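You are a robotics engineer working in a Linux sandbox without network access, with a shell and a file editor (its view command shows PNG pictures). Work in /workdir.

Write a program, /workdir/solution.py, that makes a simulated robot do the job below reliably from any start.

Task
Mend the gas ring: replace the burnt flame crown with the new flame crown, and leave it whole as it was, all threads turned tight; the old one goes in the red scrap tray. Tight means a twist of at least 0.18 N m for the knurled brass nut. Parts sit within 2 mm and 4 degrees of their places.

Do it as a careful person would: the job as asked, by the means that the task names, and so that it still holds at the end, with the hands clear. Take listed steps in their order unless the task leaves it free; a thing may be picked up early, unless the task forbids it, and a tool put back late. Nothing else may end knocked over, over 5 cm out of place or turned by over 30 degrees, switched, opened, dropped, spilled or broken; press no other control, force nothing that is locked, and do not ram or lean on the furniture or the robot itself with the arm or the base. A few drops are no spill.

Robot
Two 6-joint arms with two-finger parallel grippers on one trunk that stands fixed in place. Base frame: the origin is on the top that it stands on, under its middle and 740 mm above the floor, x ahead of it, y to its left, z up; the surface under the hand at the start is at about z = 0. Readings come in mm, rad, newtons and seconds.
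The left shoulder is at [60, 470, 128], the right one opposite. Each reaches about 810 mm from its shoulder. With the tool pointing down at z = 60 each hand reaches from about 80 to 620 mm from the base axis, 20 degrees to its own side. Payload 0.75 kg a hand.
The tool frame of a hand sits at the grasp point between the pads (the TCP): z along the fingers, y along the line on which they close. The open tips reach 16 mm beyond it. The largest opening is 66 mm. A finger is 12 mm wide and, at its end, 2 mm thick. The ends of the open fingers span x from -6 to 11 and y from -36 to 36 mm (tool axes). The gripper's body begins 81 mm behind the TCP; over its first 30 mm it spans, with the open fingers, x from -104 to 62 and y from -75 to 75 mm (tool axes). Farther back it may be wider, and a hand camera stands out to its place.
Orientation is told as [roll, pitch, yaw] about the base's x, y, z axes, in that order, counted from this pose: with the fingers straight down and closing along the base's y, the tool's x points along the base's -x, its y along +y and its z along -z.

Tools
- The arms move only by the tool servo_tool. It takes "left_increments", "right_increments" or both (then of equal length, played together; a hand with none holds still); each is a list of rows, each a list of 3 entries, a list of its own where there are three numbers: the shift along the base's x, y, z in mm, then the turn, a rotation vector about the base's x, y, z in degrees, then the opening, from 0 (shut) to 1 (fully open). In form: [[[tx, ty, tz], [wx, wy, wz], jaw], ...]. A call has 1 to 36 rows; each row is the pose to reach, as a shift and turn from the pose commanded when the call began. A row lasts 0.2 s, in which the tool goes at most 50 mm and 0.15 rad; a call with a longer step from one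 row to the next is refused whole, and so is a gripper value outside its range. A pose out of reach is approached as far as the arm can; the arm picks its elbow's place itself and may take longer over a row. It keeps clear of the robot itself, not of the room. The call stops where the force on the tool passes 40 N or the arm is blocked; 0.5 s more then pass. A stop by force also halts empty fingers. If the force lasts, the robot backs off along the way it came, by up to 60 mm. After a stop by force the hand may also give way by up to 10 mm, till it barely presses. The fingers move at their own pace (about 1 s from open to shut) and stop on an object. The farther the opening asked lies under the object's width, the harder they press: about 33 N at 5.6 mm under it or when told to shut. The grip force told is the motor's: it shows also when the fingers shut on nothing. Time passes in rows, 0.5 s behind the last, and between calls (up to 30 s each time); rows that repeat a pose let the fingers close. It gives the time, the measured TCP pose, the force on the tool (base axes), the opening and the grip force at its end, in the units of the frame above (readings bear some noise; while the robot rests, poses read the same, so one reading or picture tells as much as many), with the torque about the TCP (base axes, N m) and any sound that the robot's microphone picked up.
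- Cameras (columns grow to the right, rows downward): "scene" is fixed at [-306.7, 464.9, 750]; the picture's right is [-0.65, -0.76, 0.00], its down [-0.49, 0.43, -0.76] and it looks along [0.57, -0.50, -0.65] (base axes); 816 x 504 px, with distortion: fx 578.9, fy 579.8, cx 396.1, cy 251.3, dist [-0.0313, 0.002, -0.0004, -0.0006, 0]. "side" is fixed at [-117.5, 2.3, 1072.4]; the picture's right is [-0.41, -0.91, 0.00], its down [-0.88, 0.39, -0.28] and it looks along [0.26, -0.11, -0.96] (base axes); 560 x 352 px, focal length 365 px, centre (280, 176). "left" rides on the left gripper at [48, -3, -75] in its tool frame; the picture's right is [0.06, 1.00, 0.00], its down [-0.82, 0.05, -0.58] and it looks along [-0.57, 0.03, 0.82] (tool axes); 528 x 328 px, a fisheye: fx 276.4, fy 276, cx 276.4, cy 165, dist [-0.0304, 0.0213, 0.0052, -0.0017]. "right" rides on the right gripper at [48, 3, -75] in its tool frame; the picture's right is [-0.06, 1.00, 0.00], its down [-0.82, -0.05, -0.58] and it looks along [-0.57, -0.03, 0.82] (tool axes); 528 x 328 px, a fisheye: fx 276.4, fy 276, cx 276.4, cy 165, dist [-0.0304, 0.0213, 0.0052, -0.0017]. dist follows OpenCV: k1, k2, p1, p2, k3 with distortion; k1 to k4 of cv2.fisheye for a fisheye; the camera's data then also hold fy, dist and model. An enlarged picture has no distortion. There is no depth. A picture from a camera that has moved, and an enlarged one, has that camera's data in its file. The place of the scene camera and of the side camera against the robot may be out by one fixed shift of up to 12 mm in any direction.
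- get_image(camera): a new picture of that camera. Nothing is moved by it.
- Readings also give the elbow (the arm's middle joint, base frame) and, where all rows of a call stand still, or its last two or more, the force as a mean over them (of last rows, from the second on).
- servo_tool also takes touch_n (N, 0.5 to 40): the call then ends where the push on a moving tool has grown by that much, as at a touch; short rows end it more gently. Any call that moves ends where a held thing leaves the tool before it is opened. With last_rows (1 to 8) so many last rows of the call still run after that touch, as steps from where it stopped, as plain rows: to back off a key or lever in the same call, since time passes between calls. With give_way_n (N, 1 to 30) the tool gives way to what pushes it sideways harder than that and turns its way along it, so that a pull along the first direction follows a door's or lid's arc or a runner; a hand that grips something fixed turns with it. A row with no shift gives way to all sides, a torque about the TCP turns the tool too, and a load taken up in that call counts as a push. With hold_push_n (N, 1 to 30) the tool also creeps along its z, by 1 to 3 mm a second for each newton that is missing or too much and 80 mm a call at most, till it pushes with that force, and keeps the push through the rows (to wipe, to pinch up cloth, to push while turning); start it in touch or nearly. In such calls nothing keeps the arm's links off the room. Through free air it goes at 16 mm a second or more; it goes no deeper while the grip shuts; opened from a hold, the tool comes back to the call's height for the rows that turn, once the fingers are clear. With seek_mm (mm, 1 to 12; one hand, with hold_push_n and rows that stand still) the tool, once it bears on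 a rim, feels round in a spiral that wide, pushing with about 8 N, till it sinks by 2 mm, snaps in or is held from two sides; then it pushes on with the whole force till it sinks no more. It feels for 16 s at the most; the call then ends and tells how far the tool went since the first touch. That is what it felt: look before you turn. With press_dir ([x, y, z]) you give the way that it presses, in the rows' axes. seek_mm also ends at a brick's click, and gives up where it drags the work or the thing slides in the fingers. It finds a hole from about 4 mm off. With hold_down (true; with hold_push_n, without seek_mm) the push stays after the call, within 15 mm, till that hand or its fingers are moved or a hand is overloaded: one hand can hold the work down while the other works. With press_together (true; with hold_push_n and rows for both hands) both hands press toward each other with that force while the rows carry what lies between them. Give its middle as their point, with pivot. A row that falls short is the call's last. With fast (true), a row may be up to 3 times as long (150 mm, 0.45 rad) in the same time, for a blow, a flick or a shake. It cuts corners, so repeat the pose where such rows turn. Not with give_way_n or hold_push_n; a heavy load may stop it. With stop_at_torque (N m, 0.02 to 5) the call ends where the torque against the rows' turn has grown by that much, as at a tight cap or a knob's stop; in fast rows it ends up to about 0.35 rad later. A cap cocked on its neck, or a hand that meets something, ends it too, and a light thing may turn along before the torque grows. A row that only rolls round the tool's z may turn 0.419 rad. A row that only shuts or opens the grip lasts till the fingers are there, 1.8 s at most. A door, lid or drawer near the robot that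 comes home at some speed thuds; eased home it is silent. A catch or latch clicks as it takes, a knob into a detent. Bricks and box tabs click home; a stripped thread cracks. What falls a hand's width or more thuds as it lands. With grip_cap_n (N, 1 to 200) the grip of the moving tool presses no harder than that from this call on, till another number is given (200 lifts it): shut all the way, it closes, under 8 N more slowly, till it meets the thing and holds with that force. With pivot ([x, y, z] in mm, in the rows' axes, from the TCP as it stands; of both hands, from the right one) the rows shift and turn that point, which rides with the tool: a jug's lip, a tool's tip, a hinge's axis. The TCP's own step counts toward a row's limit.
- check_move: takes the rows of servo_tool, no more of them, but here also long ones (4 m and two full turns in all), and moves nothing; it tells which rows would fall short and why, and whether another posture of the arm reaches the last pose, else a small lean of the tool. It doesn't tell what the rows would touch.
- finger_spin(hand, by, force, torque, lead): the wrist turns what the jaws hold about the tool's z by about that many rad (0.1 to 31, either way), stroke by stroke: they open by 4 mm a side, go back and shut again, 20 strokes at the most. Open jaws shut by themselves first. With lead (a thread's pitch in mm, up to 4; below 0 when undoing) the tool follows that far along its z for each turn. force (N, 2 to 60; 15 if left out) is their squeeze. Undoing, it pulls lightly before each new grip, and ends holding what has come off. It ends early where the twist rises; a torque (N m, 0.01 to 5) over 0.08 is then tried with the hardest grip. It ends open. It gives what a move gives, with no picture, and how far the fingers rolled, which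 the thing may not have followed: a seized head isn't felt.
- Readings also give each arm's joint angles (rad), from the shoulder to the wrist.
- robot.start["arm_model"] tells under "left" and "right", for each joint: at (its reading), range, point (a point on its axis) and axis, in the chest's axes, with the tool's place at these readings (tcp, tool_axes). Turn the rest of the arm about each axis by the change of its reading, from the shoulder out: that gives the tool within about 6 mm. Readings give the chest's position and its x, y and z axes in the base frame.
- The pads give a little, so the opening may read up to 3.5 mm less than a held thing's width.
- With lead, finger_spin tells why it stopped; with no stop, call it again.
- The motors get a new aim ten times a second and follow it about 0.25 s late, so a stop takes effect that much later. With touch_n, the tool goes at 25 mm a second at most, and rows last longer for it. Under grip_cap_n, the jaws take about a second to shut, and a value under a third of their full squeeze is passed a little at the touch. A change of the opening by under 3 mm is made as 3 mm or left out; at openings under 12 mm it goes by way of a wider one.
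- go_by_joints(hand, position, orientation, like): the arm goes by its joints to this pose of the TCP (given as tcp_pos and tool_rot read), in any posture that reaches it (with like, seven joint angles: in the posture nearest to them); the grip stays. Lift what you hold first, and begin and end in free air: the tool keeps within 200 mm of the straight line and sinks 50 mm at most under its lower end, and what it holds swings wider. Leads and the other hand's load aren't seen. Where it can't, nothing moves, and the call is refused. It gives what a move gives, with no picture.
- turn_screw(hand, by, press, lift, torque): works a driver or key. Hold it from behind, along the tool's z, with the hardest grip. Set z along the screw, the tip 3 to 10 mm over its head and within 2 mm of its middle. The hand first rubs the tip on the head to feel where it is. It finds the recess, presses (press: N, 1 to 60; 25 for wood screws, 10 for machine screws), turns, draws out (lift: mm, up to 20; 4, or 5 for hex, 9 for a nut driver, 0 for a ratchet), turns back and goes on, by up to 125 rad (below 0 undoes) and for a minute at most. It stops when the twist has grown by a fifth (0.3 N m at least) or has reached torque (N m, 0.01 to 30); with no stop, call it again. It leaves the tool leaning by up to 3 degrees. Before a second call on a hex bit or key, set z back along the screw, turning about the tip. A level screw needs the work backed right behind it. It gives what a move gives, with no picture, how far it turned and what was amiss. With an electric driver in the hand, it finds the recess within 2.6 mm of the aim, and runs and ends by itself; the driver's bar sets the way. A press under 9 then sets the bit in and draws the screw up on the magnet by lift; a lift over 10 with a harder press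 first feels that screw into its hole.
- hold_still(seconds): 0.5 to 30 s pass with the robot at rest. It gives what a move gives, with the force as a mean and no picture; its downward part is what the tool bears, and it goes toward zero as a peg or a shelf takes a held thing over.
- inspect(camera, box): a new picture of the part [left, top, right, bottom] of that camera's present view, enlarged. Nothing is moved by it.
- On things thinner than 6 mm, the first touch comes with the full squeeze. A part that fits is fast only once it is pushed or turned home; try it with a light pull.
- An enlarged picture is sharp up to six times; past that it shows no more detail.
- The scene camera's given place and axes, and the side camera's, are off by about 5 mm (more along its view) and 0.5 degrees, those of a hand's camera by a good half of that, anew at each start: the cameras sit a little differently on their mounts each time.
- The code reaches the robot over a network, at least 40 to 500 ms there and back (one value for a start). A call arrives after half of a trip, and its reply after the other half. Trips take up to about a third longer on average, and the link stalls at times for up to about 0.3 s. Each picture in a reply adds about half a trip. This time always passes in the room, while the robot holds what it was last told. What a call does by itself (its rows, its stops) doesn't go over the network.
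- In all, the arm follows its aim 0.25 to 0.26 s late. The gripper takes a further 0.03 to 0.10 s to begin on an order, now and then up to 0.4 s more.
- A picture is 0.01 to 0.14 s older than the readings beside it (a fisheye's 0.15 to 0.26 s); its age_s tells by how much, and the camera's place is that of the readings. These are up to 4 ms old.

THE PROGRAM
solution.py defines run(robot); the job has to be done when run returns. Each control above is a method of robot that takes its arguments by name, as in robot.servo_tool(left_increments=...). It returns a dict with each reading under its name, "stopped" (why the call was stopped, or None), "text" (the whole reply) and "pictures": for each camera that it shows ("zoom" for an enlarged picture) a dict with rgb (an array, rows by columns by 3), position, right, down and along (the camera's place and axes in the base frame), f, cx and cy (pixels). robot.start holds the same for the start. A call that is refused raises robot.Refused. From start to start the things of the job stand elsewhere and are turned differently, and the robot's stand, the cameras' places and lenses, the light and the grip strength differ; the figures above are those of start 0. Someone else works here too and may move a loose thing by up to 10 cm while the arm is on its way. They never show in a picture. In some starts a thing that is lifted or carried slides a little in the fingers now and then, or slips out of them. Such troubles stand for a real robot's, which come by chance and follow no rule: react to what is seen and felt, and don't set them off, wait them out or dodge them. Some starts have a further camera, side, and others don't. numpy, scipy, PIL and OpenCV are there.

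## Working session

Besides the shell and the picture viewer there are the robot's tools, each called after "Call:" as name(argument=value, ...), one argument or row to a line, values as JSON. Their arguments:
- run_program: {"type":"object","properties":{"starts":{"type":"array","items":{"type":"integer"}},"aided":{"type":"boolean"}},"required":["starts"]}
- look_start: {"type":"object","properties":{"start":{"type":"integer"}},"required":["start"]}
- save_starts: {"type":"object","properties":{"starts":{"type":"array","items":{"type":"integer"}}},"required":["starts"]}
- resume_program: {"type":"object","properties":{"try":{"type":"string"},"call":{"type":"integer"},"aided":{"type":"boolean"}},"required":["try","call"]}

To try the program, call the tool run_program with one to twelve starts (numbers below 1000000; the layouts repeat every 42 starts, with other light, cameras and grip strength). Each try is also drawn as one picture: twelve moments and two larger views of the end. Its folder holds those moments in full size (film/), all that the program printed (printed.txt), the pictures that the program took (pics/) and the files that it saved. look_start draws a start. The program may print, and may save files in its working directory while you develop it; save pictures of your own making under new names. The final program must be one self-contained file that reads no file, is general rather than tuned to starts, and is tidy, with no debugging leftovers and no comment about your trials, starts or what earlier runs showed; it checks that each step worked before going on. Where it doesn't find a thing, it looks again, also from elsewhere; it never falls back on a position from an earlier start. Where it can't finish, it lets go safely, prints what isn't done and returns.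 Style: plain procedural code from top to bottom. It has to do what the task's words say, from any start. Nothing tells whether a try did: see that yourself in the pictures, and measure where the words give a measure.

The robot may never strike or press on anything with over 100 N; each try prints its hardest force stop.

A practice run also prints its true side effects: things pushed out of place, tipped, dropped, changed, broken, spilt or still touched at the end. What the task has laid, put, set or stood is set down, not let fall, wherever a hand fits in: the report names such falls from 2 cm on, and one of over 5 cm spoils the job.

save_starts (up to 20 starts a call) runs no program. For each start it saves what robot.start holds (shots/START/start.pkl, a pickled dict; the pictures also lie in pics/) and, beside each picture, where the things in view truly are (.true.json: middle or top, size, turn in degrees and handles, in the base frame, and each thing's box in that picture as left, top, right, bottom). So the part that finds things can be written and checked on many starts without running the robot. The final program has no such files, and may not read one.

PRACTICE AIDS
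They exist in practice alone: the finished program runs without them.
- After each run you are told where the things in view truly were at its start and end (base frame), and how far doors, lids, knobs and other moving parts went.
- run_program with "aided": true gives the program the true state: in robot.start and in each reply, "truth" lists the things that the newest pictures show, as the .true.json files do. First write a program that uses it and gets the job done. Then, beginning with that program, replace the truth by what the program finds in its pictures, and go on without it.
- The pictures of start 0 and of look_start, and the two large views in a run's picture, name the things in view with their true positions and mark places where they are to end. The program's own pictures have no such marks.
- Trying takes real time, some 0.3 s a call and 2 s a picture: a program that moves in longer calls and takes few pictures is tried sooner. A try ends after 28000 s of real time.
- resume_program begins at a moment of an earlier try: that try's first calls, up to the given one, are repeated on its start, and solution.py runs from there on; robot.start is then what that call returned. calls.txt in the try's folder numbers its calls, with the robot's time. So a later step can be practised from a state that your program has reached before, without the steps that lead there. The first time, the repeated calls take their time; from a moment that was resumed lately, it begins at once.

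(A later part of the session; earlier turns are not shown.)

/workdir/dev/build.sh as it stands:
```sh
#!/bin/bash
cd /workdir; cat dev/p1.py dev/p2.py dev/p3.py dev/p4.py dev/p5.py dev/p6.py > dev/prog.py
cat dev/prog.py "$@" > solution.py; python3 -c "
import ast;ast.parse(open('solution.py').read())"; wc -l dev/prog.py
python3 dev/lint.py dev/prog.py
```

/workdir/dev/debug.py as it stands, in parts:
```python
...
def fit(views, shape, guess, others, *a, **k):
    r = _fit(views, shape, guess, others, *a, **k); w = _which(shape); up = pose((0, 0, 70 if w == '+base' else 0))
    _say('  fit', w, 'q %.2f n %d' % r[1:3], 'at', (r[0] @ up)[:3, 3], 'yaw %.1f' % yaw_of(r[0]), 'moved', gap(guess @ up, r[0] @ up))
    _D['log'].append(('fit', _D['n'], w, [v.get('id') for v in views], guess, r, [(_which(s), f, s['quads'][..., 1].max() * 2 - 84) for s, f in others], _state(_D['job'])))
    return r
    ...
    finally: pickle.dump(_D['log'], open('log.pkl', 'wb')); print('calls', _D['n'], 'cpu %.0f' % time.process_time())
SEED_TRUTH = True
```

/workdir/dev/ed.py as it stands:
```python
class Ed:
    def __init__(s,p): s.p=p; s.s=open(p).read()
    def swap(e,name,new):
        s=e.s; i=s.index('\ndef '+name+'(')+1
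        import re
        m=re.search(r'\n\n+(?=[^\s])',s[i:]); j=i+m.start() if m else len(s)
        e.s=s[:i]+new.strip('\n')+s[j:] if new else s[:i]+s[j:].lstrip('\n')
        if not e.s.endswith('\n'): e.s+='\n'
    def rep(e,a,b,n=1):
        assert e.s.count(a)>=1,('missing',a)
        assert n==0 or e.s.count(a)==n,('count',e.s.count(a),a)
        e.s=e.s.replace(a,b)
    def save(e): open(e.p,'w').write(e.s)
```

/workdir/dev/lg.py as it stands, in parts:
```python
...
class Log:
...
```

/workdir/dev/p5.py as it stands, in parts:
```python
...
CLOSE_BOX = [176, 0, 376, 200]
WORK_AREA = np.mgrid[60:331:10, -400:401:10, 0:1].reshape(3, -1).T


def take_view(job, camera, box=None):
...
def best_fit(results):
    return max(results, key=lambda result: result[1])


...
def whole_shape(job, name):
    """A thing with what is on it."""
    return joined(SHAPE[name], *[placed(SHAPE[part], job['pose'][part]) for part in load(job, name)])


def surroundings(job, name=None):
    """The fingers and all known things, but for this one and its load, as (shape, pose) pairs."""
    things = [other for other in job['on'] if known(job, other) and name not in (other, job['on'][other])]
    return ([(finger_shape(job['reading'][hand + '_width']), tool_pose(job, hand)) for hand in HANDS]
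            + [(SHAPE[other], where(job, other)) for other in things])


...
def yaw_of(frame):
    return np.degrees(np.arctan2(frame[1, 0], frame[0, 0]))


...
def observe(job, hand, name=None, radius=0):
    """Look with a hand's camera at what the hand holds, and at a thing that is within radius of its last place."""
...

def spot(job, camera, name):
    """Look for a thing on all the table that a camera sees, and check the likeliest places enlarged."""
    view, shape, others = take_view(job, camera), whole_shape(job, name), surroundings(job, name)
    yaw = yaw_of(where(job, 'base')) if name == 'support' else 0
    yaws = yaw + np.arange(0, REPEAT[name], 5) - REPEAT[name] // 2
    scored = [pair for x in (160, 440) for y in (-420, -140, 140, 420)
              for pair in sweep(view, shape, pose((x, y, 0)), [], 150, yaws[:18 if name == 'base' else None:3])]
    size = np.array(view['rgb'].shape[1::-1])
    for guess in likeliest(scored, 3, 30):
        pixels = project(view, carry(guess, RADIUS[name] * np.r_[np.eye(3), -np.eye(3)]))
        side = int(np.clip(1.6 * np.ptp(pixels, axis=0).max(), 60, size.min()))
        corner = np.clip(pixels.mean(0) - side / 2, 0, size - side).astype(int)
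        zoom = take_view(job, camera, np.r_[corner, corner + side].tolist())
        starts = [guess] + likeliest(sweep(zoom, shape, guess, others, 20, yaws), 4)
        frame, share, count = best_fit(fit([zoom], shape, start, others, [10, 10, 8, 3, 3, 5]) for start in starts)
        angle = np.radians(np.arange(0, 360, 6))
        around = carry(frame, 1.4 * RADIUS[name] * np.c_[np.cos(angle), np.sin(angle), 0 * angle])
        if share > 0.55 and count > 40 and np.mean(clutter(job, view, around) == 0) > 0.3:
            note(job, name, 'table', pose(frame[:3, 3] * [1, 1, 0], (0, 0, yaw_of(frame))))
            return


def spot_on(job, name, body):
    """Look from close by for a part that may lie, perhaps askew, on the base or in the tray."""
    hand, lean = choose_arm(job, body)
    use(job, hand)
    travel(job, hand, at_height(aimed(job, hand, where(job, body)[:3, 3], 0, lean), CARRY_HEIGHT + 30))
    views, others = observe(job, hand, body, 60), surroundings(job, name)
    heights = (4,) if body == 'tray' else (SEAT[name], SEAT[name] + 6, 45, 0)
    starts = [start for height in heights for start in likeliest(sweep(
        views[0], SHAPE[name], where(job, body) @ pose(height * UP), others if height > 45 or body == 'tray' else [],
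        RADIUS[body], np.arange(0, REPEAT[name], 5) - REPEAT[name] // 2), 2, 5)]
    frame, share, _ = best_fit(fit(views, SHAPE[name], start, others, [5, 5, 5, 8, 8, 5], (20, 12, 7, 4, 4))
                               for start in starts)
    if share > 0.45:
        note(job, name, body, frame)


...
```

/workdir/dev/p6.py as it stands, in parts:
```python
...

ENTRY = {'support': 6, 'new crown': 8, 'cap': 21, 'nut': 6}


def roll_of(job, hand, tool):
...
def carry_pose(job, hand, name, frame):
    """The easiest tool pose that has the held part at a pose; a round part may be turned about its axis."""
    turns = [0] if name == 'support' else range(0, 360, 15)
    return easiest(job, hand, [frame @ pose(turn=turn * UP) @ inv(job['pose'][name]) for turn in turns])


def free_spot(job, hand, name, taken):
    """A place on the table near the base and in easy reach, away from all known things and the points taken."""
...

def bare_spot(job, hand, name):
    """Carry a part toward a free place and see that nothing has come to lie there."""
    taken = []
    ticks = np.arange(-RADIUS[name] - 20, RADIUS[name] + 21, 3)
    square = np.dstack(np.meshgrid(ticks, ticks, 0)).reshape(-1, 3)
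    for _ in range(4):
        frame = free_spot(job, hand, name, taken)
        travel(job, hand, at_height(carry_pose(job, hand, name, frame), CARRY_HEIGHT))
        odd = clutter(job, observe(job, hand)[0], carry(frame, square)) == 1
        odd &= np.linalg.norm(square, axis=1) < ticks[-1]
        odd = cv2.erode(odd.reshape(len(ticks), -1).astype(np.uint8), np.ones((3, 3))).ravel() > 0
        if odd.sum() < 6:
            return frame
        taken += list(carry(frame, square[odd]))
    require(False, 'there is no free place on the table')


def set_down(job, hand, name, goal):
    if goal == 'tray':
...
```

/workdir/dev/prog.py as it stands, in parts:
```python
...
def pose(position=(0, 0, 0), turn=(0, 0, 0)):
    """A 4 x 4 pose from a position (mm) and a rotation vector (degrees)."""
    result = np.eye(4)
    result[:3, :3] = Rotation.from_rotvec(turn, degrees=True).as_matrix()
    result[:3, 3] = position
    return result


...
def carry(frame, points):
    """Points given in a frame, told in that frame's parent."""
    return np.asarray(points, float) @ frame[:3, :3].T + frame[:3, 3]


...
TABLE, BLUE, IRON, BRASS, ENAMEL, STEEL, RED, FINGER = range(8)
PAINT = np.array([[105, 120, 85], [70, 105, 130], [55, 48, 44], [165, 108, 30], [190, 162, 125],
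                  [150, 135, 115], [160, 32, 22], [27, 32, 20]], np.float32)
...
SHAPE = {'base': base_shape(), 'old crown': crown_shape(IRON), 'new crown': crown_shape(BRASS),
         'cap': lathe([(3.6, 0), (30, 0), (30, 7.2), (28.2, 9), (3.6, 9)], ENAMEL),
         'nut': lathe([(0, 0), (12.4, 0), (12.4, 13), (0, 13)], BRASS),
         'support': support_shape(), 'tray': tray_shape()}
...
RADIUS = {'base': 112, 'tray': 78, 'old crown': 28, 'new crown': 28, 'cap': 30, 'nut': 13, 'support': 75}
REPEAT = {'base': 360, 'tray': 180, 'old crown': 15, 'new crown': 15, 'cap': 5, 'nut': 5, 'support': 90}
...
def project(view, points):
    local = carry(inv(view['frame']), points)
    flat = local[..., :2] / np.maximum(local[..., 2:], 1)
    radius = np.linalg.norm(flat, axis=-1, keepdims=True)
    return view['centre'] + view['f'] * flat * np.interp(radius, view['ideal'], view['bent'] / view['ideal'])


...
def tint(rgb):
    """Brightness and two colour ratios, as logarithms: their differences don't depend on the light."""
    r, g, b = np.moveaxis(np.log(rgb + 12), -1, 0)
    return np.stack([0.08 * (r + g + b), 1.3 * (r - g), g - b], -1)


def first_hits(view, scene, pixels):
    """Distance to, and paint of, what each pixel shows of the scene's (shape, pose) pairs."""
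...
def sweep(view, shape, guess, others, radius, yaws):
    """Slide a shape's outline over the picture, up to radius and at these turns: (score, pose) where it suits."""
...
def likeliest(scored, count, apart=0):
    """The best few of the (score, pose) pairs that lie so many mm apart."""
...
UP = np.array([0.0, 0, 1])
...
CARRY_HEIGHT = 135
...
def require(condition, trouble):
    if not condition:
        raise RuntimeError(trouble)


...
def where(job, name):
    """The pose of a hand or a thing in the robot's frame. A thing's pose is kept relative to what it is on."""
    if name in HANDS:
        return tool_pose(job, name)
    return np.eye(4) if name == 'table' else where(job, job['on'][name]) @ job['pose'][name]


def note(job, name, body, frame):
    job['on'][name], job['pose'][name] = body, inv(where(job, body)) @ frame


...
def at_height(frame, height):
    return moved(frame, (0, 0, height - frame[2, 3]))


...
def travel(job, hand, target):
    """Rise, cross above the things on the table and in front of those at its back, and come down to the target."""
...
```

View /tmp/m.png

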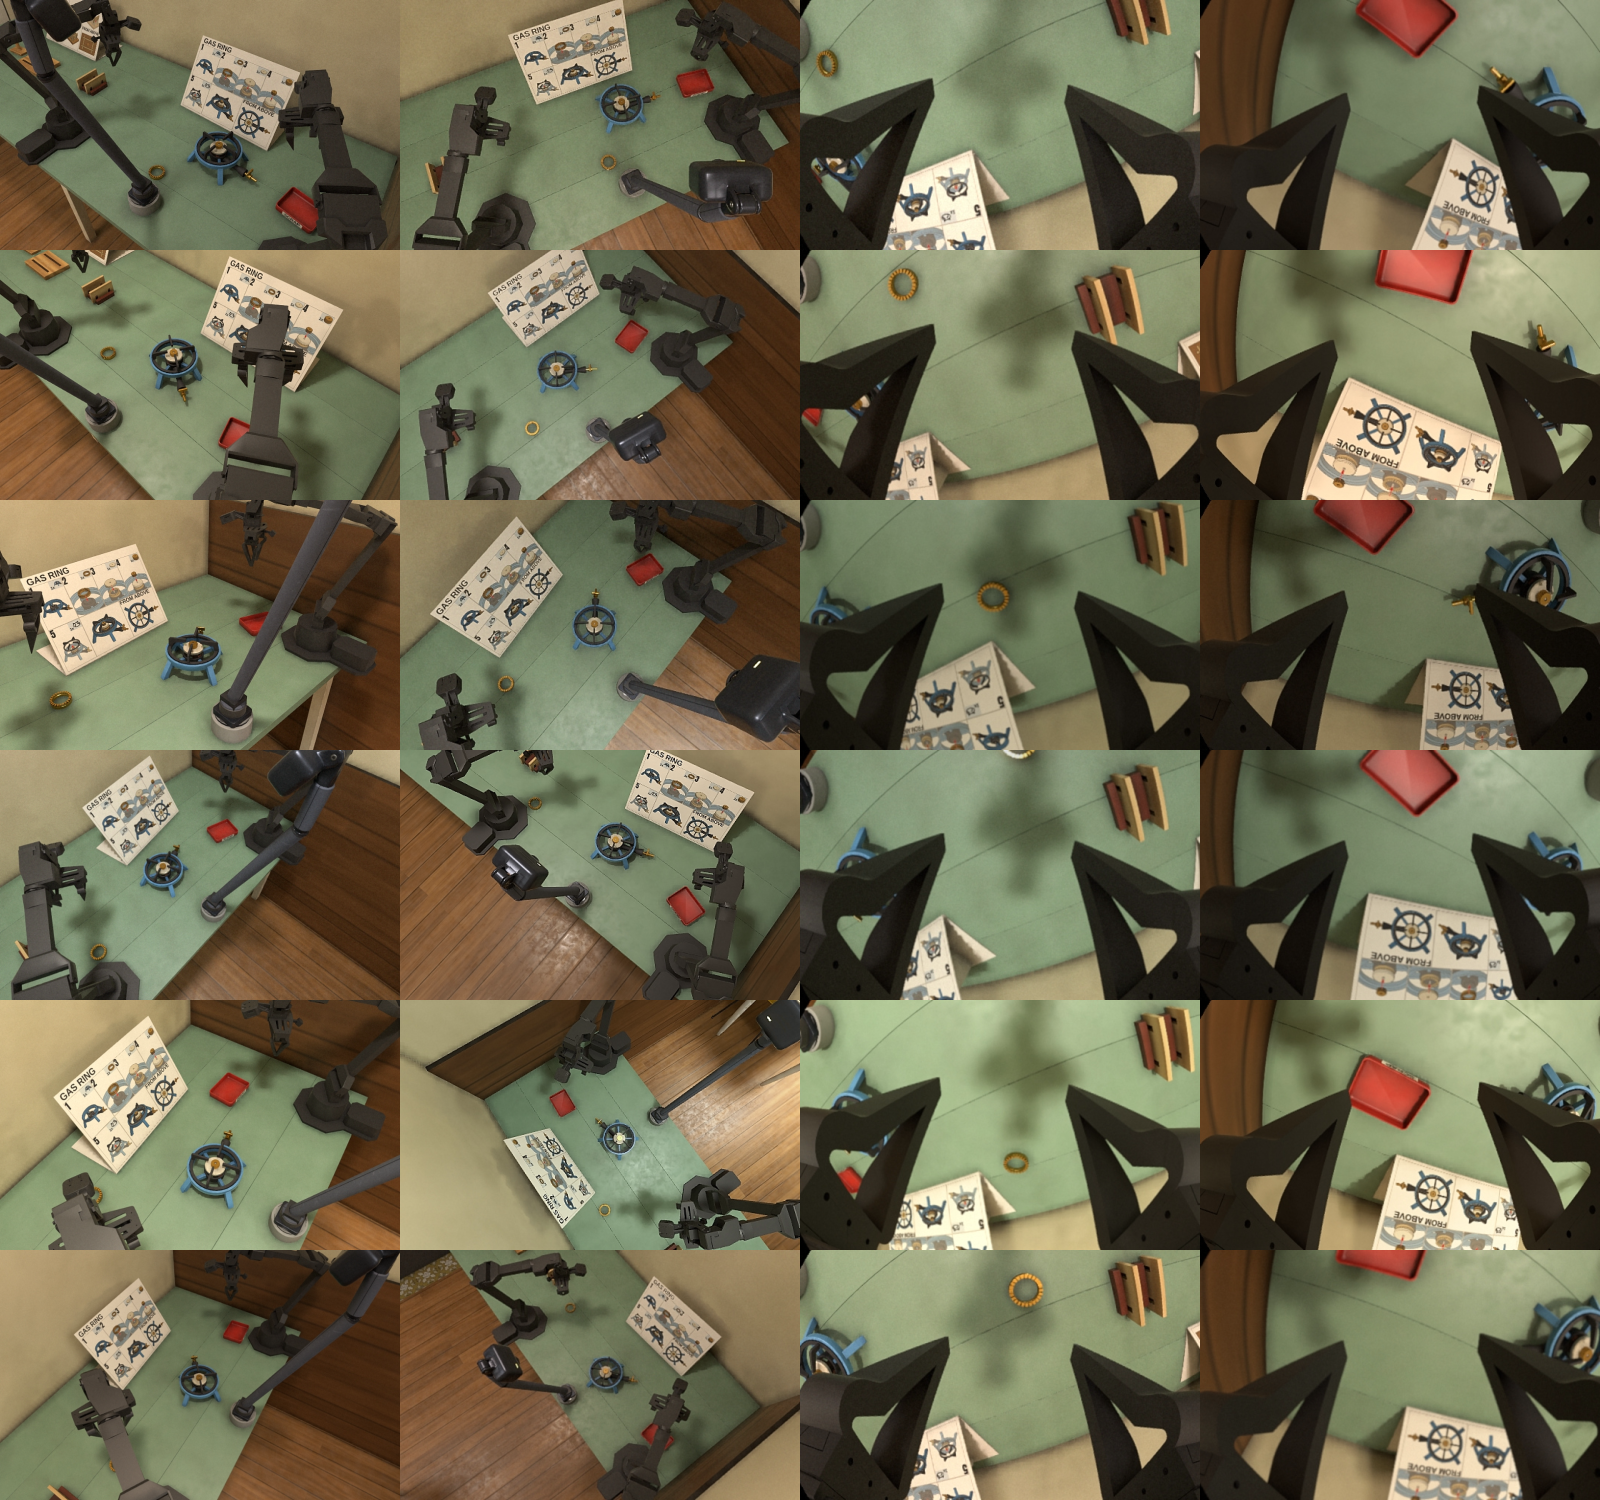

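```bash
cd /workdir; export OPENBLAS_NUM_THREADS=1; cat > /tmp/e.py <<'EOF'
import sys; sys.path.insert(0,'dev')
from ed import Ed
e=Ed('dev/p5.py')
e.rep("WORK_AREA = np.mgrid[60:331:10, -400:401:10, 0:1].reshape(3, -1).T\n","CELL = 3\n")
e.swap('clutter','''
def paint_seen(view, points):
    """The paint that the picture shows at each point, judged against the green of the table; -1 out of sight."""
    tints = tint(view['rgb'])
    green = np.minimum(-tints[..., 1], tints[..., 2])
    tints += tint(PAINT[TABLE]) - np.median(tints[green > np.percentile(green, 80)], 0)
    seen = cv2.remap(tints, project(view, points).astype(np.float32), None, cv2.INTER_LINEAR, borderValue=[np.nan] * 3)
    distance = np.linalg.norm(seen[..., None, :] - tint(PAINT[:FINGER]), axis=-1)
    return np.where(np.isnan(seen[..., 0]), -1, distance.argmin(-1))


def blobs(view, name):
    """The likeliest places for a thing: patches of its paint and size with bare table round them."""
    grid = np.dstack(np.meshgrid(np.arange(-30, 660, CELL), np.arange(-630, 630, CELL), 40 if name == 'base' else 10))
    paint = paint_seen(view, grid)
    ticks = np.arange(-(2 * RADIUS[name] // CELL), 2 * RADIUS[name] // CELL + 1) * CELL
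    radius = np.hypot(*np.meshgrid(ticks, ticks)) / RADIUS[name]
    score = np.ones(paint.shape, np.float32)
    for wanted, zone in ((SHAPE[name]['paint'][0], np.clip(4.4 - 4 * radius, 0, 1)), (TABLE, abs(radius - 1.6) < 0.3)):
        score *= cv2.filter2D(np.float32(paint == wanted), -1, zone / zone.sum(), borderType=cv2.BORDER_CONSTANT)
    peaks = (score >= cv2.dilate(score, np.ones((9, 9)))) & (score > 0.02)
    return likeliest(zip(score[peaks], map(pose, grid[peaks] * [1, 1, 0])), 4, 1.5 * RADIUS[name])


def turns(name):
    """The turns in which a thing looks different."""
    return np.arange(0, REPEAT[name], 5) - REPEAT[name] // 2
''')
e.swap('spot','''
def spot(job, camera, name):
    """Look for a thing on all the table that a camera sees, and check its shape in enlarged pictures."""
    view, shape, others = take_view(job, camera), whole_shape(job, name), surroundings(job, name)
    size = np.array(view['rgb'].shape[1::-1])
    for guess in blobs(view, name):
        pixels = project(view, carry(guess, RADIUS[name] * np.r_[np.eye(3), -np.eye(3)]))
        side = int(np.clip(1.6 * np.ptp(pixels, axis=0).max(), 120, size.min()))
        corner = np.clip(pixels.mean(0) - side / 2, 0, size - side).astype(int)
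        zoom = take_view(job, camera, np.r_[corner, corner + side].tolist())
        starts = likeliest(sweep(zoom, shape, guess, [], 10 + RADIUS[name] / 3, turns(name)), 4)
        frame, share, count = best_fit(fit([zoom], shape, start, others, [10, 10, 8, 3, 3, 5])
                                       for start in [guess] + starts)
        if share > 0.45 and count > 30:
            note(job, name, 'table', pose(frame[:3, 3] * [1, 1, 0], yaw_of(frame) * UP))
            return
''')
e.rep("np.arange(0, REPEAT[name], 5) - REPEAT[name] // 2), 2, 5)]","turns(name)), 2, 5)]")
e.save()
e=Ed('dev/p6.py')
e.rep("'nut': 6}\n","'nut': 6}\nWORK_AREA = np.mgrid[60:331:10, -400:401:10, 0:1].reshape(3, -1).T\n")
e.swap('bare_spot','''
def bare_spot(job, hand, name):
    """Carry a part over a free place and see that nothing has come to lie there."""
    taken = []
    ticks = np.arange(-RADIUS[name] - 20, RADIUS[name] + 21, CELL)
    square = np.dstack(np.meshgrid(ticks, ticks, 0))
    for _ in range(4):
        frame = free_spot(job, hand, name, taken)
        travel(job, hand, at_height(carry_pose(job, hand, name, frame), CARRY_HEIGHT))
        view, grid = observe(job, hand)[0], carry(frame, square)
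        odd = (paint_seen(view, grid) > TABLE) & (np.linalg.norm(square, axis=2) < ticks[-1])
        odd[odd] = first_hits(view, surroundings(job), project(view, grid[odd]))[1] == TABLE
        odd = cv2.erode(np.uint8(odd), np.ones((2, 2))) > 0
        if odd.sum() < 12:
            return frame
        taken += list(grid[odd])
    require(False, 'there is no free place on the table')
''')
e.save()
EOF
python3 /tmp/e.py; dev/build.sh; cat > dev/tspot.py <<'EOF'
import sys,json,glob,time; sys.path.insert(0,'dev')
from lg import *
for r in sys.argv[1:]:
    g=Log(r); out={}
    for e in g.L:
        if e[0]!='zoomof': continue
        _,n,cam,name,m=e; t0=time.time()
        job=g.job(n); T=g.V[n][6]['support' if name=='base' else name]; view,zoom=g.view(m),g.view(n)
        B=blobs(view,name); d=[np.linalg.norm(b[:2,3]-T[0]) for b in B]
        if not B or min(d)>90: s='none/%d'%len(B)
        else:
            k=int(np.argmin(d)); guess=B[k]; shape=whole_shape(job,name); others=surroundings(job,name)
            starts = likeliest(sweep(zoom, shape, guess, [], 10 + RADIUS[name] / 3, turns(name)), 4)
            F, share, count = best_fit(fit([zoom], shape, start, others, [10, 10, 8, 3, 3, 5]) for start in [guess] + starts)
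            s='#%d %.0f>%.0f y%.0f q%.2f/%d'%(k,d[k],np.linalg.norm(F[:2,3]-T[0]),(yaw_of(F)-T[2]+REPEAT[name]/2)%REPEAT[name]-REPEAT[name]/2,share,count)
        out[cam]=out.get(cam,'')+' | %s %s'%(name[0],s)+(' %.0fs'%(time.time()-t0) if time.time()-t0>3 else '')
    for c in out: print(r[14:],c,out[c],flush=True)
EOF
(python3 dev/tspot.py runs/018_start1* > /tmp/a.txt 2>&1 &  python3 dev/tspot.py runs/018_start[2-9]* > /tmp/b.txt 2>&1; wait); cat /tmp/a.txt /tmp/b.txt | cut -c1-200 | sort -k2,2 -s
```

```text
989 dev/prog.py
unused: ['run'] long lines: [261]
1 left  | b #0 88>88 y98 q0.00/0 5s | n #0 48>39 y2 q0.84/74 | t none/0
10 left  | b none/0 | n #0 19>18 y1 q0.88/176 | t none/1
13 left  | b #0 71>36 y113 q0.17/63 7s | n #0 2>2 y1 q0.90/200 | t none/0
14 left  | b #0 17>26 y1 q1.00/27 6s | t none/0
15 left  | b #0 65>33 y93 q0.96/26 5s | n #0 25>26 y2 q0.94/155 | t #0 74>74 y-87 q0.00/0
17 left  | b #0 66>37 y88 q0.91/288 6s | n #0 30>30 y-1 q0.81/217 | t none/0
19 left  | b none/0 | n #0 35>42 y-1 q0.04/169 | t #0 44>44 y60 q0.00/0
2 left  | b #0 46>6 y-3 q0.93/42 6s | n #0 8>7 y-2 q0.96/153 | t #0 20>20 y62 q0.00/0
26 left  | b #0 46>27 y0 q0.86/211 6s | n #0 24>27 y0 q0.95/191 | t none/0
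4 left  | b #0 13>21 y90 q0.92/62 6s | n #0 13>13 y2 q0.75/210 | t #0 36>36 y-54 q0.00/0
7 left  | b #0 27>15 y88 q0.86/250 6s | n #0 8>3 y-2 q0.94/189 | t #0 72>72 y65 q0.00/0
8 left  | b #0 81>4 y-0 q0.90/219 6s | n #0 11>6 y0 q0.95/132 | t #0 41>41 y85 q0.00/0
1 right  | b #0 38>51 y176 q0.75/79 7s | n none/2 | t #0 57>49 y-4 q0.77/98
10 right  | b none/0 | t #0 42>34 y-3 q0.99/112
13 right  | b #0 36>15 y1 q0.81/367 6s | n none/2 | t #0 44>18 y2 q0.99/138
14 right  | b #0 58>23 y176 q0.88/40 6s | t #0 20>5 y-3 q0.74/133
15 right  | b #0 32>15 y180 q0.81/118 5s | n none/1 | t #0 14>11 y-1 q0.66/150
17 right  | b #0 44>27 y-177 q0.65/372 6s | n none/2
19 right  | b #0 63>40 y-117 q0.08/173 8s | n none/1 | t #0 21>10 y1 q0.97/209
2 right  | b #0 24>42 y171 q0.93/29 7s | n none/2 | t #0 25>18 y-8 q0.40/110
26 right  | b none/0 | n none/1 | t #0 38>27 y-2 q1.00/176
4 right  | b none/0 | n none/2 | t #0 26>27 y1 q0.72/154
7 right  | b #0 52>22 y60 q0.25/81 7s | n none/2 | t #0 30>23 y2 q0.55/111
8 right  | b #0 37>27 y-3 q0.82/227 6s | n #0 54>54 y7 q0.00/0 | t #0 17>10 y-3 q0.96/172
1 scene  | b #0 17>3 y0 q0.84/815 6s | n #0 1>6 y-0 q0.90/154 | t #0 30>5 y0 q0.40/164
10 scene  | b #0 19>8 y-0 q0.81/922 7s | n #0 7>10 y-0 q0.93/143 | t #0 81>86 y-23 q0.26/145
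13 scene  | b #0 15>8 y0 q0.89/652 7s | n #0 4>11 y-0 q0.87/190 | t #0 29>12 y0 q0.33/158
14 scene  | b #0 17>16 y-0 q0.81/960 8s | n #0 17>18 y0 q0.90/157 | t #0 22>15 y-0 q0.54/122
15 scene  | b #0 13>12 y0 q0.85/851 6s | n none/4 | t #0 3>5 y0 q0.57/160
17 scene  | b #0 8>5 y-0 q0.83/791 6s | n none/4 | t #0 6>5 y0 q0.54/112
19 scene  | b #0 63>11 y-0 q0.87/496 4s | n #0 24>17 y-0 q0.98/82 | t #0 22>31 y-0 q0.63/94
2 scene  | b #0 15>14 y1 q0.83/811 7s | n #0 8>11 y0 q0.95/115 | t #0 15>14 y-0 q0.68/95
26 scene  | b #0 19>6 y-0 q0.88/712 7s | n #0 14>7 y-0 q0.60/178 | t #0 20>7 y-1 q0.55/155
4 scene  | b #0 4>4 y0 q0.85/784 7s | n #0 5>5 y0 q0.91/177 | t #0 3>3 y0 q0.58/118
7 scene  | b #0 9>5 y-0 q0.81/870 6s | n #0 6>4 y-1 q0.58/106 | t #0 10>5 y1 q0.70/119
8 scene  | b #0 29>27 y-0 q0.82/724 6s | n #2 32>30 y-2 q0.10/82 | t #0 25>30 y-0 q0.84/116
1 side  | b #0 14>10 y1 q0.84/597 4s | n #3 14>10 y0 q0.95/98 | t #0 18>9 y-0 q0.78/78
10 side  | b #0 16>7 y0 q0.82/586 4s | n none/1 | t #0 18>4 y1 q0.96/82
13 side  | b #0 8>10 y1 q0.81/624 4s | n #0 7>9 y1 q0.93/86 | t #0 27>14 y-0 q0.78/65
14 side  | b #0 15>16 y-0 q0.85/573 4s | n #0 17>20 y0 q0.86/64 | t #0 27>17 y0 q0.77/77
15 side  | b #0 14>10 y0 q0.68/520 | n none/3 | t #0 11>10 y-0 q0.97/110
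17 side  | b #0 11>8 y1 q0.82/484 | n none/1 | t #0 11>14 y-0 q0.43/98
19 side  | b #0 13>4 y-0 q0.84/614 4s | n #0 2>6 y-0 q0.86/87 | t #0 6>3 y-0 q0.93/96
2 side  | b #0 1>13 y0 q0.77/684 4s | n #0 11>14 y-0 q0.87/77 | t #0 15>16 y-0 q0.71/96
26 side  | b #0 8>7 y0 q0.59/634 3s | n none/0 | t #0 23>12 y-1 q0.41/95
4 side  | b #0 26>5 y-0 q0.84/452 4s | n #0 6>9 y-0 q0.93/110 | t #0 20>6 y1 q0.86/102
7 side  | b #0 9>4 y0 q0.79/716 5s | n #0 4>6 y-0 q0.88/74 | t none/0
8 side  | b #0 27>9 y0 q0.89/317 3s | n #0 19>13 y0 q0.94/108 | t #0 71>34 y-2 q0.87/98
```

```bash
cd /workdir; export OPENBLAS_NUM_THREADS=1; sed -i "s/if share > 0.45 and count > 30:/if share > 0.5 and count > (300 if name == 'base' else 40):/" dev/p5.py; sed -i 's/^SEED_TRUTH = True/SEED_TRUTH = False/' dev/debug.py; dev/build.sh dev/debug.py
```

```text
989 dev/prog.py
unused: ['run'] long lines: [261]
```

Call:
run_program(
  starts=[0,1,15,16],
  aided=true,
)

```text
start 0: the program ran to its end; ended at 940 s after 759 calls; force stops 0; side effects: gr nut is still touched; picture: runs/019_start0/film.png
truly, at the start (base frame, mm): cast iron gas ring middle [268.0, -57.0, 41.0], turned -117.0 degrees; new flame crown middle [196.0, 329.0, 7.0], turned 173.0 degrees; enamel burner cap middle [287.0, -21.0, 65.0], turned -117.0 degrees; pan support middle [287.0, -21.0, 75.0], turned -117.0 degrees; knurled brass nut middle [287.0, -21.0, 76.0], turned -117.0 degrees; burnt flame crown middle [287.0, -21.0, 53.0], turned -117.0 degrees; scrap top [304.0, -487.0, 4.0], turned -72.0 degrees; leaflet middle [534.0, -191.0, 133.0], turned -88.0 degrees; red scrap tray middle [304.0, -487.0, 13.0], turned -72.0 degrees
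truly, at the end (base frame, mm): cast iron gas ring middle [266.0, -64.0, 41.0], turned -117.0 degrees; new flame crown middle [285.0, -28.0, 53.0], turned 153.0 degrees; enamel burner cap middle [285.0, -27.0, 65.0], turned -134.0 degrees; pan support middle [99.0, -125.0, 19.0], turned -115.0 degrees; knurled brass nut middle [284.0, -28.0, 76.0], turned -46.0 degrees; burnt flame crown middle [302.0, -487.0, 11.0], turned -176.0 degrees; scrap top [304.0, -487.0, 4.0], turned -72.0 degrees; short mould end middle [360.0, 482.0, 35.0], turned 0.0 degrees; leaflet middle [534.0, -191.0, 133.0], turned -88.0 degrees; short mould end middle [360.0, 538.0, 35.0], turned 0.0 degrees; draining block middle [360.0, 510.0, 10.0], turned -90.0 degrees
Bringing the support to the table: the base is not where it was.
Bringing the support to the table: the base is not where it was.
Bringing the cap to the table: the base is not where it was.
Bringing the cap to the table: the base is not where it was.
Bringing the old crown to the tray: the tray is not where it was.
KeyError: 'near'
calls 759 cpu 61

start 1: the program ran to its end; ended at 131 s after 87 calls; force stops 0; side effects: none; picture: runs/019_start1/film.png
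truly, at the start (base frame, mm): cast iron gas ring middle [280.0, -131.0, 41.0], turned -98.0 degrees; new flame crown middle [109.0, 45.0, 7.0], turned 32.0 degrees; enamel burner cap middle [286.0, -91.0, 65.0], turned -98.0 degrees; pan support middle [286.0, -91.0, 75.0], turned -98.0 degrees; knurled brass nut middle [286.0, -91.0, 76.0], turned -98.0 degrees; burnt flame crown middle [286.0, -91.0, 53.0], turned -98.0 degrees; scrap top [260.0, -417.0, 4.0], turned -100.0 degrees; short mould end middle [310.0, 582.0, 35.0], turned 0.0 degrees; red scrap tray middle [260.0, -417.0, 13.0], turned -100.0 degrees; short mould end middle [310.0, 638.0, 35.0], turned 0.0 degrees; draining block middle [310.0, 610.0, 10.0], turned -90.0 degrees; leaflet middle [532.0, -10.0, 133.0], turned -93.0 degrees
truly, at the end (base frame, mm): cast iron gas ring middle [280.0, -131.0, 41.0], turned -98.0 degrees; new flame crown middle [109.0, 45.0, 7.0], turned 32.0 degrees; enamel burner cap middle [286.0, -91.0, 65.0], turned -98.0 degrees; pan support middle [286.0, -91.0, 75.0], turned -98.0 degrees; knurled brass nut middle [286.0, -91.0, 76.0], turned -98.0 degrees; burnt flame crown middle [286.0, -91.0, 53.0], turned -98.0 degrees; scrap top [260.0, -417.0, 4.0], turned -100.0 degrees; leaflet middle [532.0, -10.0, 133.0], turned -93.0 degrees; short mould end middle [310.0, 582.0, 35.0], turned 0.0 degrees; draining block middle [310.0, 610.0, 10.0], turned -90.0 degrees; short mould end middle [310.0, 638.0, 35.0], turned 0.0 degrees; red scrap tray middle [260.0, -417.0, 13.0], turned -100.0 degrees
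Bringing the support to the table: the base is not where it was.
Bringing the support to the table: the base is not where it was.
Bringing the support to the table: the base is not where it was.
Bringing the support to the table: the base is not where it was.
Bringing the support to the table: the base is not where it was.
calls 87 cpu 29

start 15: the program ran to its end; ended at 966 s after 760 calls; force stops 0; side effects: gr nut is still touched; picture: runs/019_start15/film.png
truly, at the start (base frame, mm): cast iron gas ring middle [258.0, -57.0, 41.0], turned -77.0 degrees; new flame crown middle [512.0, 239.0, 7.0], turned -96.0 degrees; enamel burner cap middle [249.0, -17.0, 65.0], turned -77.0 degrees; pan support middle [249.0, -17.0, 75.0], turned -77.0 degrees; knurled brass nut middle [249.0, -17.0, 76.0], turned -77.0 degrees; burnt flame crown middle [249.0, -17.0, 53.0], turned -77.0 degrees; scrap top [388.0, -354.0, 4.0], turned -93.0 degrees; red scrap tray middle [388.0, -354.0, 13.0], turned -93.0 degrees; leaflet middle [609.0, -62.0, 133.0], turned -88.0 degrees
truly, at the end (base frame, mm): cast iron gas ring middle [255.0, -62.0, 41.0], turned -76.0 degrees; new flame crown middle [246.0, -23.0, 53.0], turned -136.0 degrees; enamel burner cap middle [245.0, -22.0, 65.0], turned -81.0 degrees; pan support middle [93.0, -167.0, 19.0], turned -75.0 degrees; knurled brass nut middle [245.0, -23.0, 76.0], turned -125.0 degrees; burnt flame crown middle [391.0, -357.0, 11.0], turned -122.0 degrees; scrap top [389.0, -357.0, 4.0], turned -93.0 degrees; short mould end middle [360.0, 582.0, 35.0], turned 0.0 degrees; leaflet middle [609.0, -62.0, 133.0], turned -88.0 degrees; draining block middle [360.0, 610.0, 10.0], turned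 -90.0 degrees; red scrap tray middle [389.0, -357.0, 13.0], turned -93.0 degrees
Bringing the nut to the table: the nut slipped out of the fingers.
Bringing the old crown to the tray: the old crown is not where it was.
Bringing the old crown to the tray: the tray is not where it was.
KeyError: 'near'
calls 760 cpu 53

start 16: the program ran to its end; ended at 1041 s after 677 calls; force stops 0; side effects: gr nut is still touched; picture: runs/019_start16/film.png
truly, at the start (base frame, mm): cast iron gas ring middle [282.0, -27.0, 41.0], turned -135.0 degrees; new flame crown middle [491.0, 395.0, 7.0], turned -104.0 degrees; enamel burner cap middle [310.0, 2.0, 65.0], turned -135.0 degrees; pan support middle [310.0, 2.0, 75.0], turned -135.0 degrees; knurled brass nut middle [310.0, 2.0, 76.0], turned -135.0 degrees; burnt flame crown middle [310.0, 2.0, 53.0], turned -135.0 degrees; scrap top [226.0, -339.0, 4.0], turned -59.0 degrees; leaflet middle [603.0, -74.0, 133.0], turned -91.0 degrees; red scrap tray middle [226.0, -339.0, 13.0], turned -59.0 degrees
truly, at the end (base frame, mm): cast iron gas ring middle [290.0, -38.0, 41.0], turned -137.0 degrees; new flame crown middle [320.0, -11.0, 53.0], turned -152.0 degrees; enamel burner cap middle [319.0, -11.0, 64.0], turned -135.0 degrees; pan support middle [302.0, 283.0, 19.0], turned -134.0 degrees; knurled brass nut middle [319.0, -11.0, 75.0], turned -63.0 degrees; burnt flame crown middle [225.0, -341.0, 11.0], turned -163.0 degrees; scrap top [226.0, -339.0, 4.0], turned -59.0 degrees; red scrap tray middle [226.0, -339.0, 13.0], turned -59.0 degrees; leaflet middle [603.0, -74.0, 133.0], turned -91.0 degrees
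Bringing the old crown to the tray: the tray is not where it was.
Bringing the nut to the base: stopped in row 9 (left hand): the held thing left the tool; the commanded pose is now the measured one.
KeyError: 'near'
calls 677 cpu 48
```

```bash
cd /workdir; for s in 0 1 15 16; do echo == $s; grep -B3 TROUBLE runs/019_start$s/trace.txt | grep -v "^--" | cut -c1-150 | head -$([ $s = 1 ] && echo 4 || echo 20); done
```

```text
== 0
  18    settle [306.6  -3.  117.1] 2 calls 2 left [ 0.05  0.77 -0.02  0.4   0.02 -0.26] F [-1.6 -3.9 -0.3]
  18    observe  right support
  20       fit +base q 0.41 n 1288 at [296.52 -31.27  72.03] yaw -111.0 moved [-0.16  0.98  2.03 -0.13  2.28  0.61]
  20   TROUBLE the base is not where it was
  35       fit +base q 0.25 n 1118 at [298.19 -18.25  68.99] yaw -115.9 moved [ 3.51 -1.24 -1.01 -6.77 -1.04  1.44]
  35       fit +base q 0.45 n 1125 at [295.05 -26.73  70.37] yaw -111.4 moved [-2.4  -1.42  0.37 -0.62  2.52  0.79]
  35       fit +base q 0.34 n 1136 at [294.7  -27.13  70.89] yaw -115.1 moved [ 0.02 -1.82  0.89  3.89 -5.96  1.84]
  35   TROUBLE the base is not where it was
 261    settle [291.8 -33.7  79.4] 0.7 calls 8 left [ 0.45 -0.52  0.05 -0.07 -0.65 -0.06] F [-3.2 -5.6  0.1]
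 261    observe  right cap
 263       fit +base q 0.45 n 881 at [294.11 -32.09  69.16] yaw -112.4 moved [ 0.58  0.51 -0.84  1.08  0.42 -1.73]
 263   TROUBLE the base is not where it was
 290    settle [294.4 -32.3  78.6] 0.7 calls 2 left [-0.04 -0.51  1.05  0.15 -0.44  0.2 ] F [-0.4 -1.   0.6]
 290    observe  right cap
 292       fit +base q 0.41 n 812 at [297.77 -31.39  70.43] yaw -112.9 moved [-0.85 -0.59  0.43  0.93  0.16 -0.63]
 292   TROUBLE the base is not where it was
 417        fit +tray q 0.26 n 668 at [ 303.81 -483.43   -0.67] yaw -67.8 moved [-0.79 -0.01 -0.67  0.27 -2.44  0.21]
 417        fit +tray q 0.27 n 682 at [ 303.79 -483.41   -0.65] yaw -67.7 moved [ 0.49  0.   -0.65  0.26 -2.43  0.24]
 417        fit +tray q 0.27 n 669 at [ 303.81 -483.43   -0.67] yaw -67.8 moved [ 0.51  1.28 -0.67  0.38 -2.43 -4.79]
 417   TROUBLE the tray is not where it was
== 1
  25    settle [285.3 -57.1 121.6] 2 calls 3 left [-0.19 -0.07  0.25 -0.07  0.21 -0.14] F [0.6 0.  1.9]
  25    observe  right support
  27       fit +base q 0.27 n 1120 at [279.52 -89.8   77.55] yaw -103.5 moved [ 3.93  0.89  7.55  1.82 -0.86  0.1 ]
  27   TROUBLE the base is not where it was
== 15
 226       TRUE nut ([246.0, -22.0], [75.0, 88.0], 171.0, 0)
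 227    jaw 38 -> 38.4 0.1 shift [ 0.3  -0.1   0.   -0.    0.    0.11]
 228   lift  right nut
 229   TROUBLE the nut slipped out of the fingers
 353       fit +base q 0.67 n 863 at [246.16 -23.24  70.15] yaw -77.1 moved [ 0.47  0.15  0.15 -0.35  0.09 -0.38]
 353       trim [ 0.05 -1.71 -0.13]
 353       fit old crown q 0.11 n 192 at [245.8  -23.63  51.21] yaw -81.1 moved [-1.17 -1.64  0.88 -6.14  4.03 -0.78]
 353   TROUBLE the old crown is not where it was
 427        fit +tray q 0.21 n 667 at [ 387.01 -355.76   -0.99] yaw -94.3 moved [ 0.57 -2.02 -0.99  0.83 -3.05  0.58]
 427        fit +tray q 0.21 n 650 at [ 386.99 -355.77   -0.96] yaw -94.4 moved [ 0.55  0.56 -0.96  0.81 -2.99  0.55]
 427        fit +tray q 0.20 n 659 at [ 387.02 -355.74   -1.03] yaw -94.3 moved [ 0.59 -0.7  -1.03  0.7  -3.13  5.6 ]
 427   TROUBLE the tray is not where it was
 756       fit nut q 0.54 n 134 at [243.94 -25.29  68.83] yaw -76.3 moved [ 0.11 -0.02 -1.16 -0.    0.    0.14]
 759    settle [243.9 -25.3  88.3] 0.9 calls 3 left [-0.16 -0.69 -0.44 -0.79 -0.58  0.13] F [1.2 3.4 0.3]
 760    jaw 0 -> 24.2 32.8 shift [ 0.   -1.1  -0.1  -0.29 -0.   -0.  ]
 760   TROUBLE 'near'
== 16
 318        fit +tray q 0.31 n 618 at [ 226.42 -339.53   -0.38] yaw -58.4 moved [ 0.01 -0.44 -0.38  0.98 -0.08  0.72]
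 318        fit +tray q 0.31 n 618 at [ 226.42 -339.53   -0.38] yaw -58.4 moved [ 0.01 -0.44 -0.38  0.98 -0.08  0.72]
 318        fit +tray q 0.31 n 625 at [ 226.44 -339.55   -0.39] yaw -58.4 moved [ 0.03  0.84 -0.39  0.94 -0.16  5.7 ]
 318   TROUBLE the tray is not where it was
 641       TRUE cap ([318.0, -10.0], [60.0, 69.0], -135.0, 0)
 641       TRUE nut ([318.0, -10.0], [69.0, 82.0], -63.0, 0)
 641    STOPPED servo_tool stopped in row 9 (left hand): the held thing left the tool; the commanded pose is now the measured one
 641   TROUBLE stopped in row 9 (left hand): the held thing left the tool; the commanded pose is now the measured one
 665       fit nut q 0.68 n 122 at [320.16 -10.42  69.55] yaw 76.1 moved [-0.02  0.04  0.67 -0.   -0.   -0.27]
 676    settle [320.2 -10.4  89.1] 0.9 calls 11 left [ 0.06 -0.22 -1.36  0.28  0.36  0.  ] F [ 2.8 -5.1 -0.2]
 677    jaw 0 -> 24.8 32.5 shift [-0.1  0.   0.1  0.   0.  -0. ]
 677   TROUBLE 'near'
```

```bash
cd /workdir; export OPENBLAS_NUM_THREADS=1; awk '$1>=4 && $1<=20' runs/019_start0/trace.txt | grep -v "fingers\|TRUE" | cut -c1-140 | head -40; python3 dev/lg.py 1.0 3 019_start0:19,20,263,417 019_start1:27 019_start15:353
```

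```text
   4   park  right
   5    settle [ 259.9 -359.8  266. ] 5 calls 0 left [-1.3  -2.   -3.9  -0.74 -0.08  0.1 ] F [2.8 2.2 1.2]
   5   find_mount  right
   6   spot  side base
   8      fit +base q 0.47 n 530 at [292.04 -16.22  75.94] yaw -0.4 moved [10.04 -1.22  5.94 -0.37 -0.06 -0.39]
   8      fit +base q 0.83 n 571 at [293.15 -16.37  73.24] yaw -116.7 moved [-2.69 -1.37  3.24 -0.08 -0.21 -1.75]
   8      fit +base q 0.82 n 561 at [293.1  -16.37  73.41] yaw -116.8 moved [-2.74  1.4   3.41 -0.09 -0.17  3.24]
   8      fit +base q 0.74 n 565 at [292.89 -16.39  73.86] yaw 153.2 moved [-2.95  1.38  3.86 -0.13 -0.17 -1.81]
   8      fit +base q 0.78 n 547 at [292.69 -16.33  74.32] yaw -26.8 moved [-3.15 -1.33  4.32 -0.17 -0.17 -1.81]
   8   spot  side tray
  10      fit +tray q 0.12 n 76 at [ 315.51 -475.86   -2.91] yaw -0.2 moved [ 0.51  7.14 -2.91  0.57  1.   -0.2 ]
  10      fit +tray q 0.63 n 75 at [ 314.78 -487.35   -2.74] yaw -71.7 moved [ 1.08 -0.45 -2.74  1.71 -0.39 -1.76]
  10      fit +tray q 0.65 n 75 at [ 315.09 -487.5    -3.08] yaw -71.9 moved [ 0.09 -0.6  -3.08  1.65 -0.8   3.09]
  10      fit +tray q 0.61 n 72 at [ 314.74 -487.32   -2.67] yaw -71.5 moved [ 1.04 -3.02 -2.67  1.93 -0.68 -6.56]
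  10      fit +tray q 0.67 n 78 at [ 315.02 -487.45   -2.93] yaw -71.9 moved [-2.58 -0.55 -2.93  1.6  -0.68  8.06]
  10   spot  side new crown
  12      fit +new crown q 0.94 n 80 at [202.4  335.31   0.06] yaw -6.8 moved [ 1.4   2.31  0.06  0.01 -0.02 -6.77]
  12      fit +new crown q 0.95 n 85 at [202.56 335.37  -0.13] yaw -7.1 moved [ 0.16  0.27 -0.13 -0.06 -0.15 -0.11]
  12      fit +new crown q 0.93 n 75 at [202.72 335.56  -0.88] yaw -6.8 moved [-0.38 -0.24 -0.88 -0.14  0.26 -4.83]
  12      fit +new crown q 0.90 n 77 at [203.04 335.64  -1.26] yaw 7.3 moved [ 0.64 -0.16 -1.26 -0.75 -0.5   4.26]
  12   reach_round  right support 0
  13    settle [308.3  13.  135. ] 5 calls 0 left [ 1.75  3.3   5.5   0.72 -0.11  0.11] F [-3.8 -7.5 -1.4]
  13    observe  right support 110
  15       fit +base q 0.11 n 1344 at [291.95 -19.65  78.76] yaw -118.2 moved [-1.46 -3.18  8.76 -1.57  4.71 -1.58]
  15       fit +base q 0.92 n 1318 at [293.34 -34.48  70.92] yaw -111.6 moved [ 2.71  1.36  0.92 -2.14  3.21  0.11]
  15       fit +base q 0.92 n 1318 at [293.34 -34.49  70.93] yaw -111.6 moved [ 2.7   1.35  0.93 -2.    3.3   5.1 ]
  15       trim [ 1.33 -1.87 -3.37]
  15       fit support q 0.89 n 558 at [292.53 -35.04  57.04] yaw -111.6 moved [-4.16 -2.79  1.04 -2.2   3.13 -0.07]
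  16    settle [306.6  -3.  135. ] 5 calls 0 left [ 3.15 -0.53  0.67  0.12 -0.02 -0.04] F [-5.6 -7.4 -2. ]
  18    settle [306.6  -3.  117.1] 2 calls 2 left [ 0.05  0.77 -0.02  0.4   0.02 -0.26] F [-1.6 -3.9 -0.3]
  18    observe  right support
  20       fit +base q 0.41 n 1288 at [296.52 -31.27  72.03] yaw -111.0 moved [-0.16  0.98  2.03 -0.13  2.28  0.61]
  20   TROUBLE the base is not where it was
  20  back_off 
```

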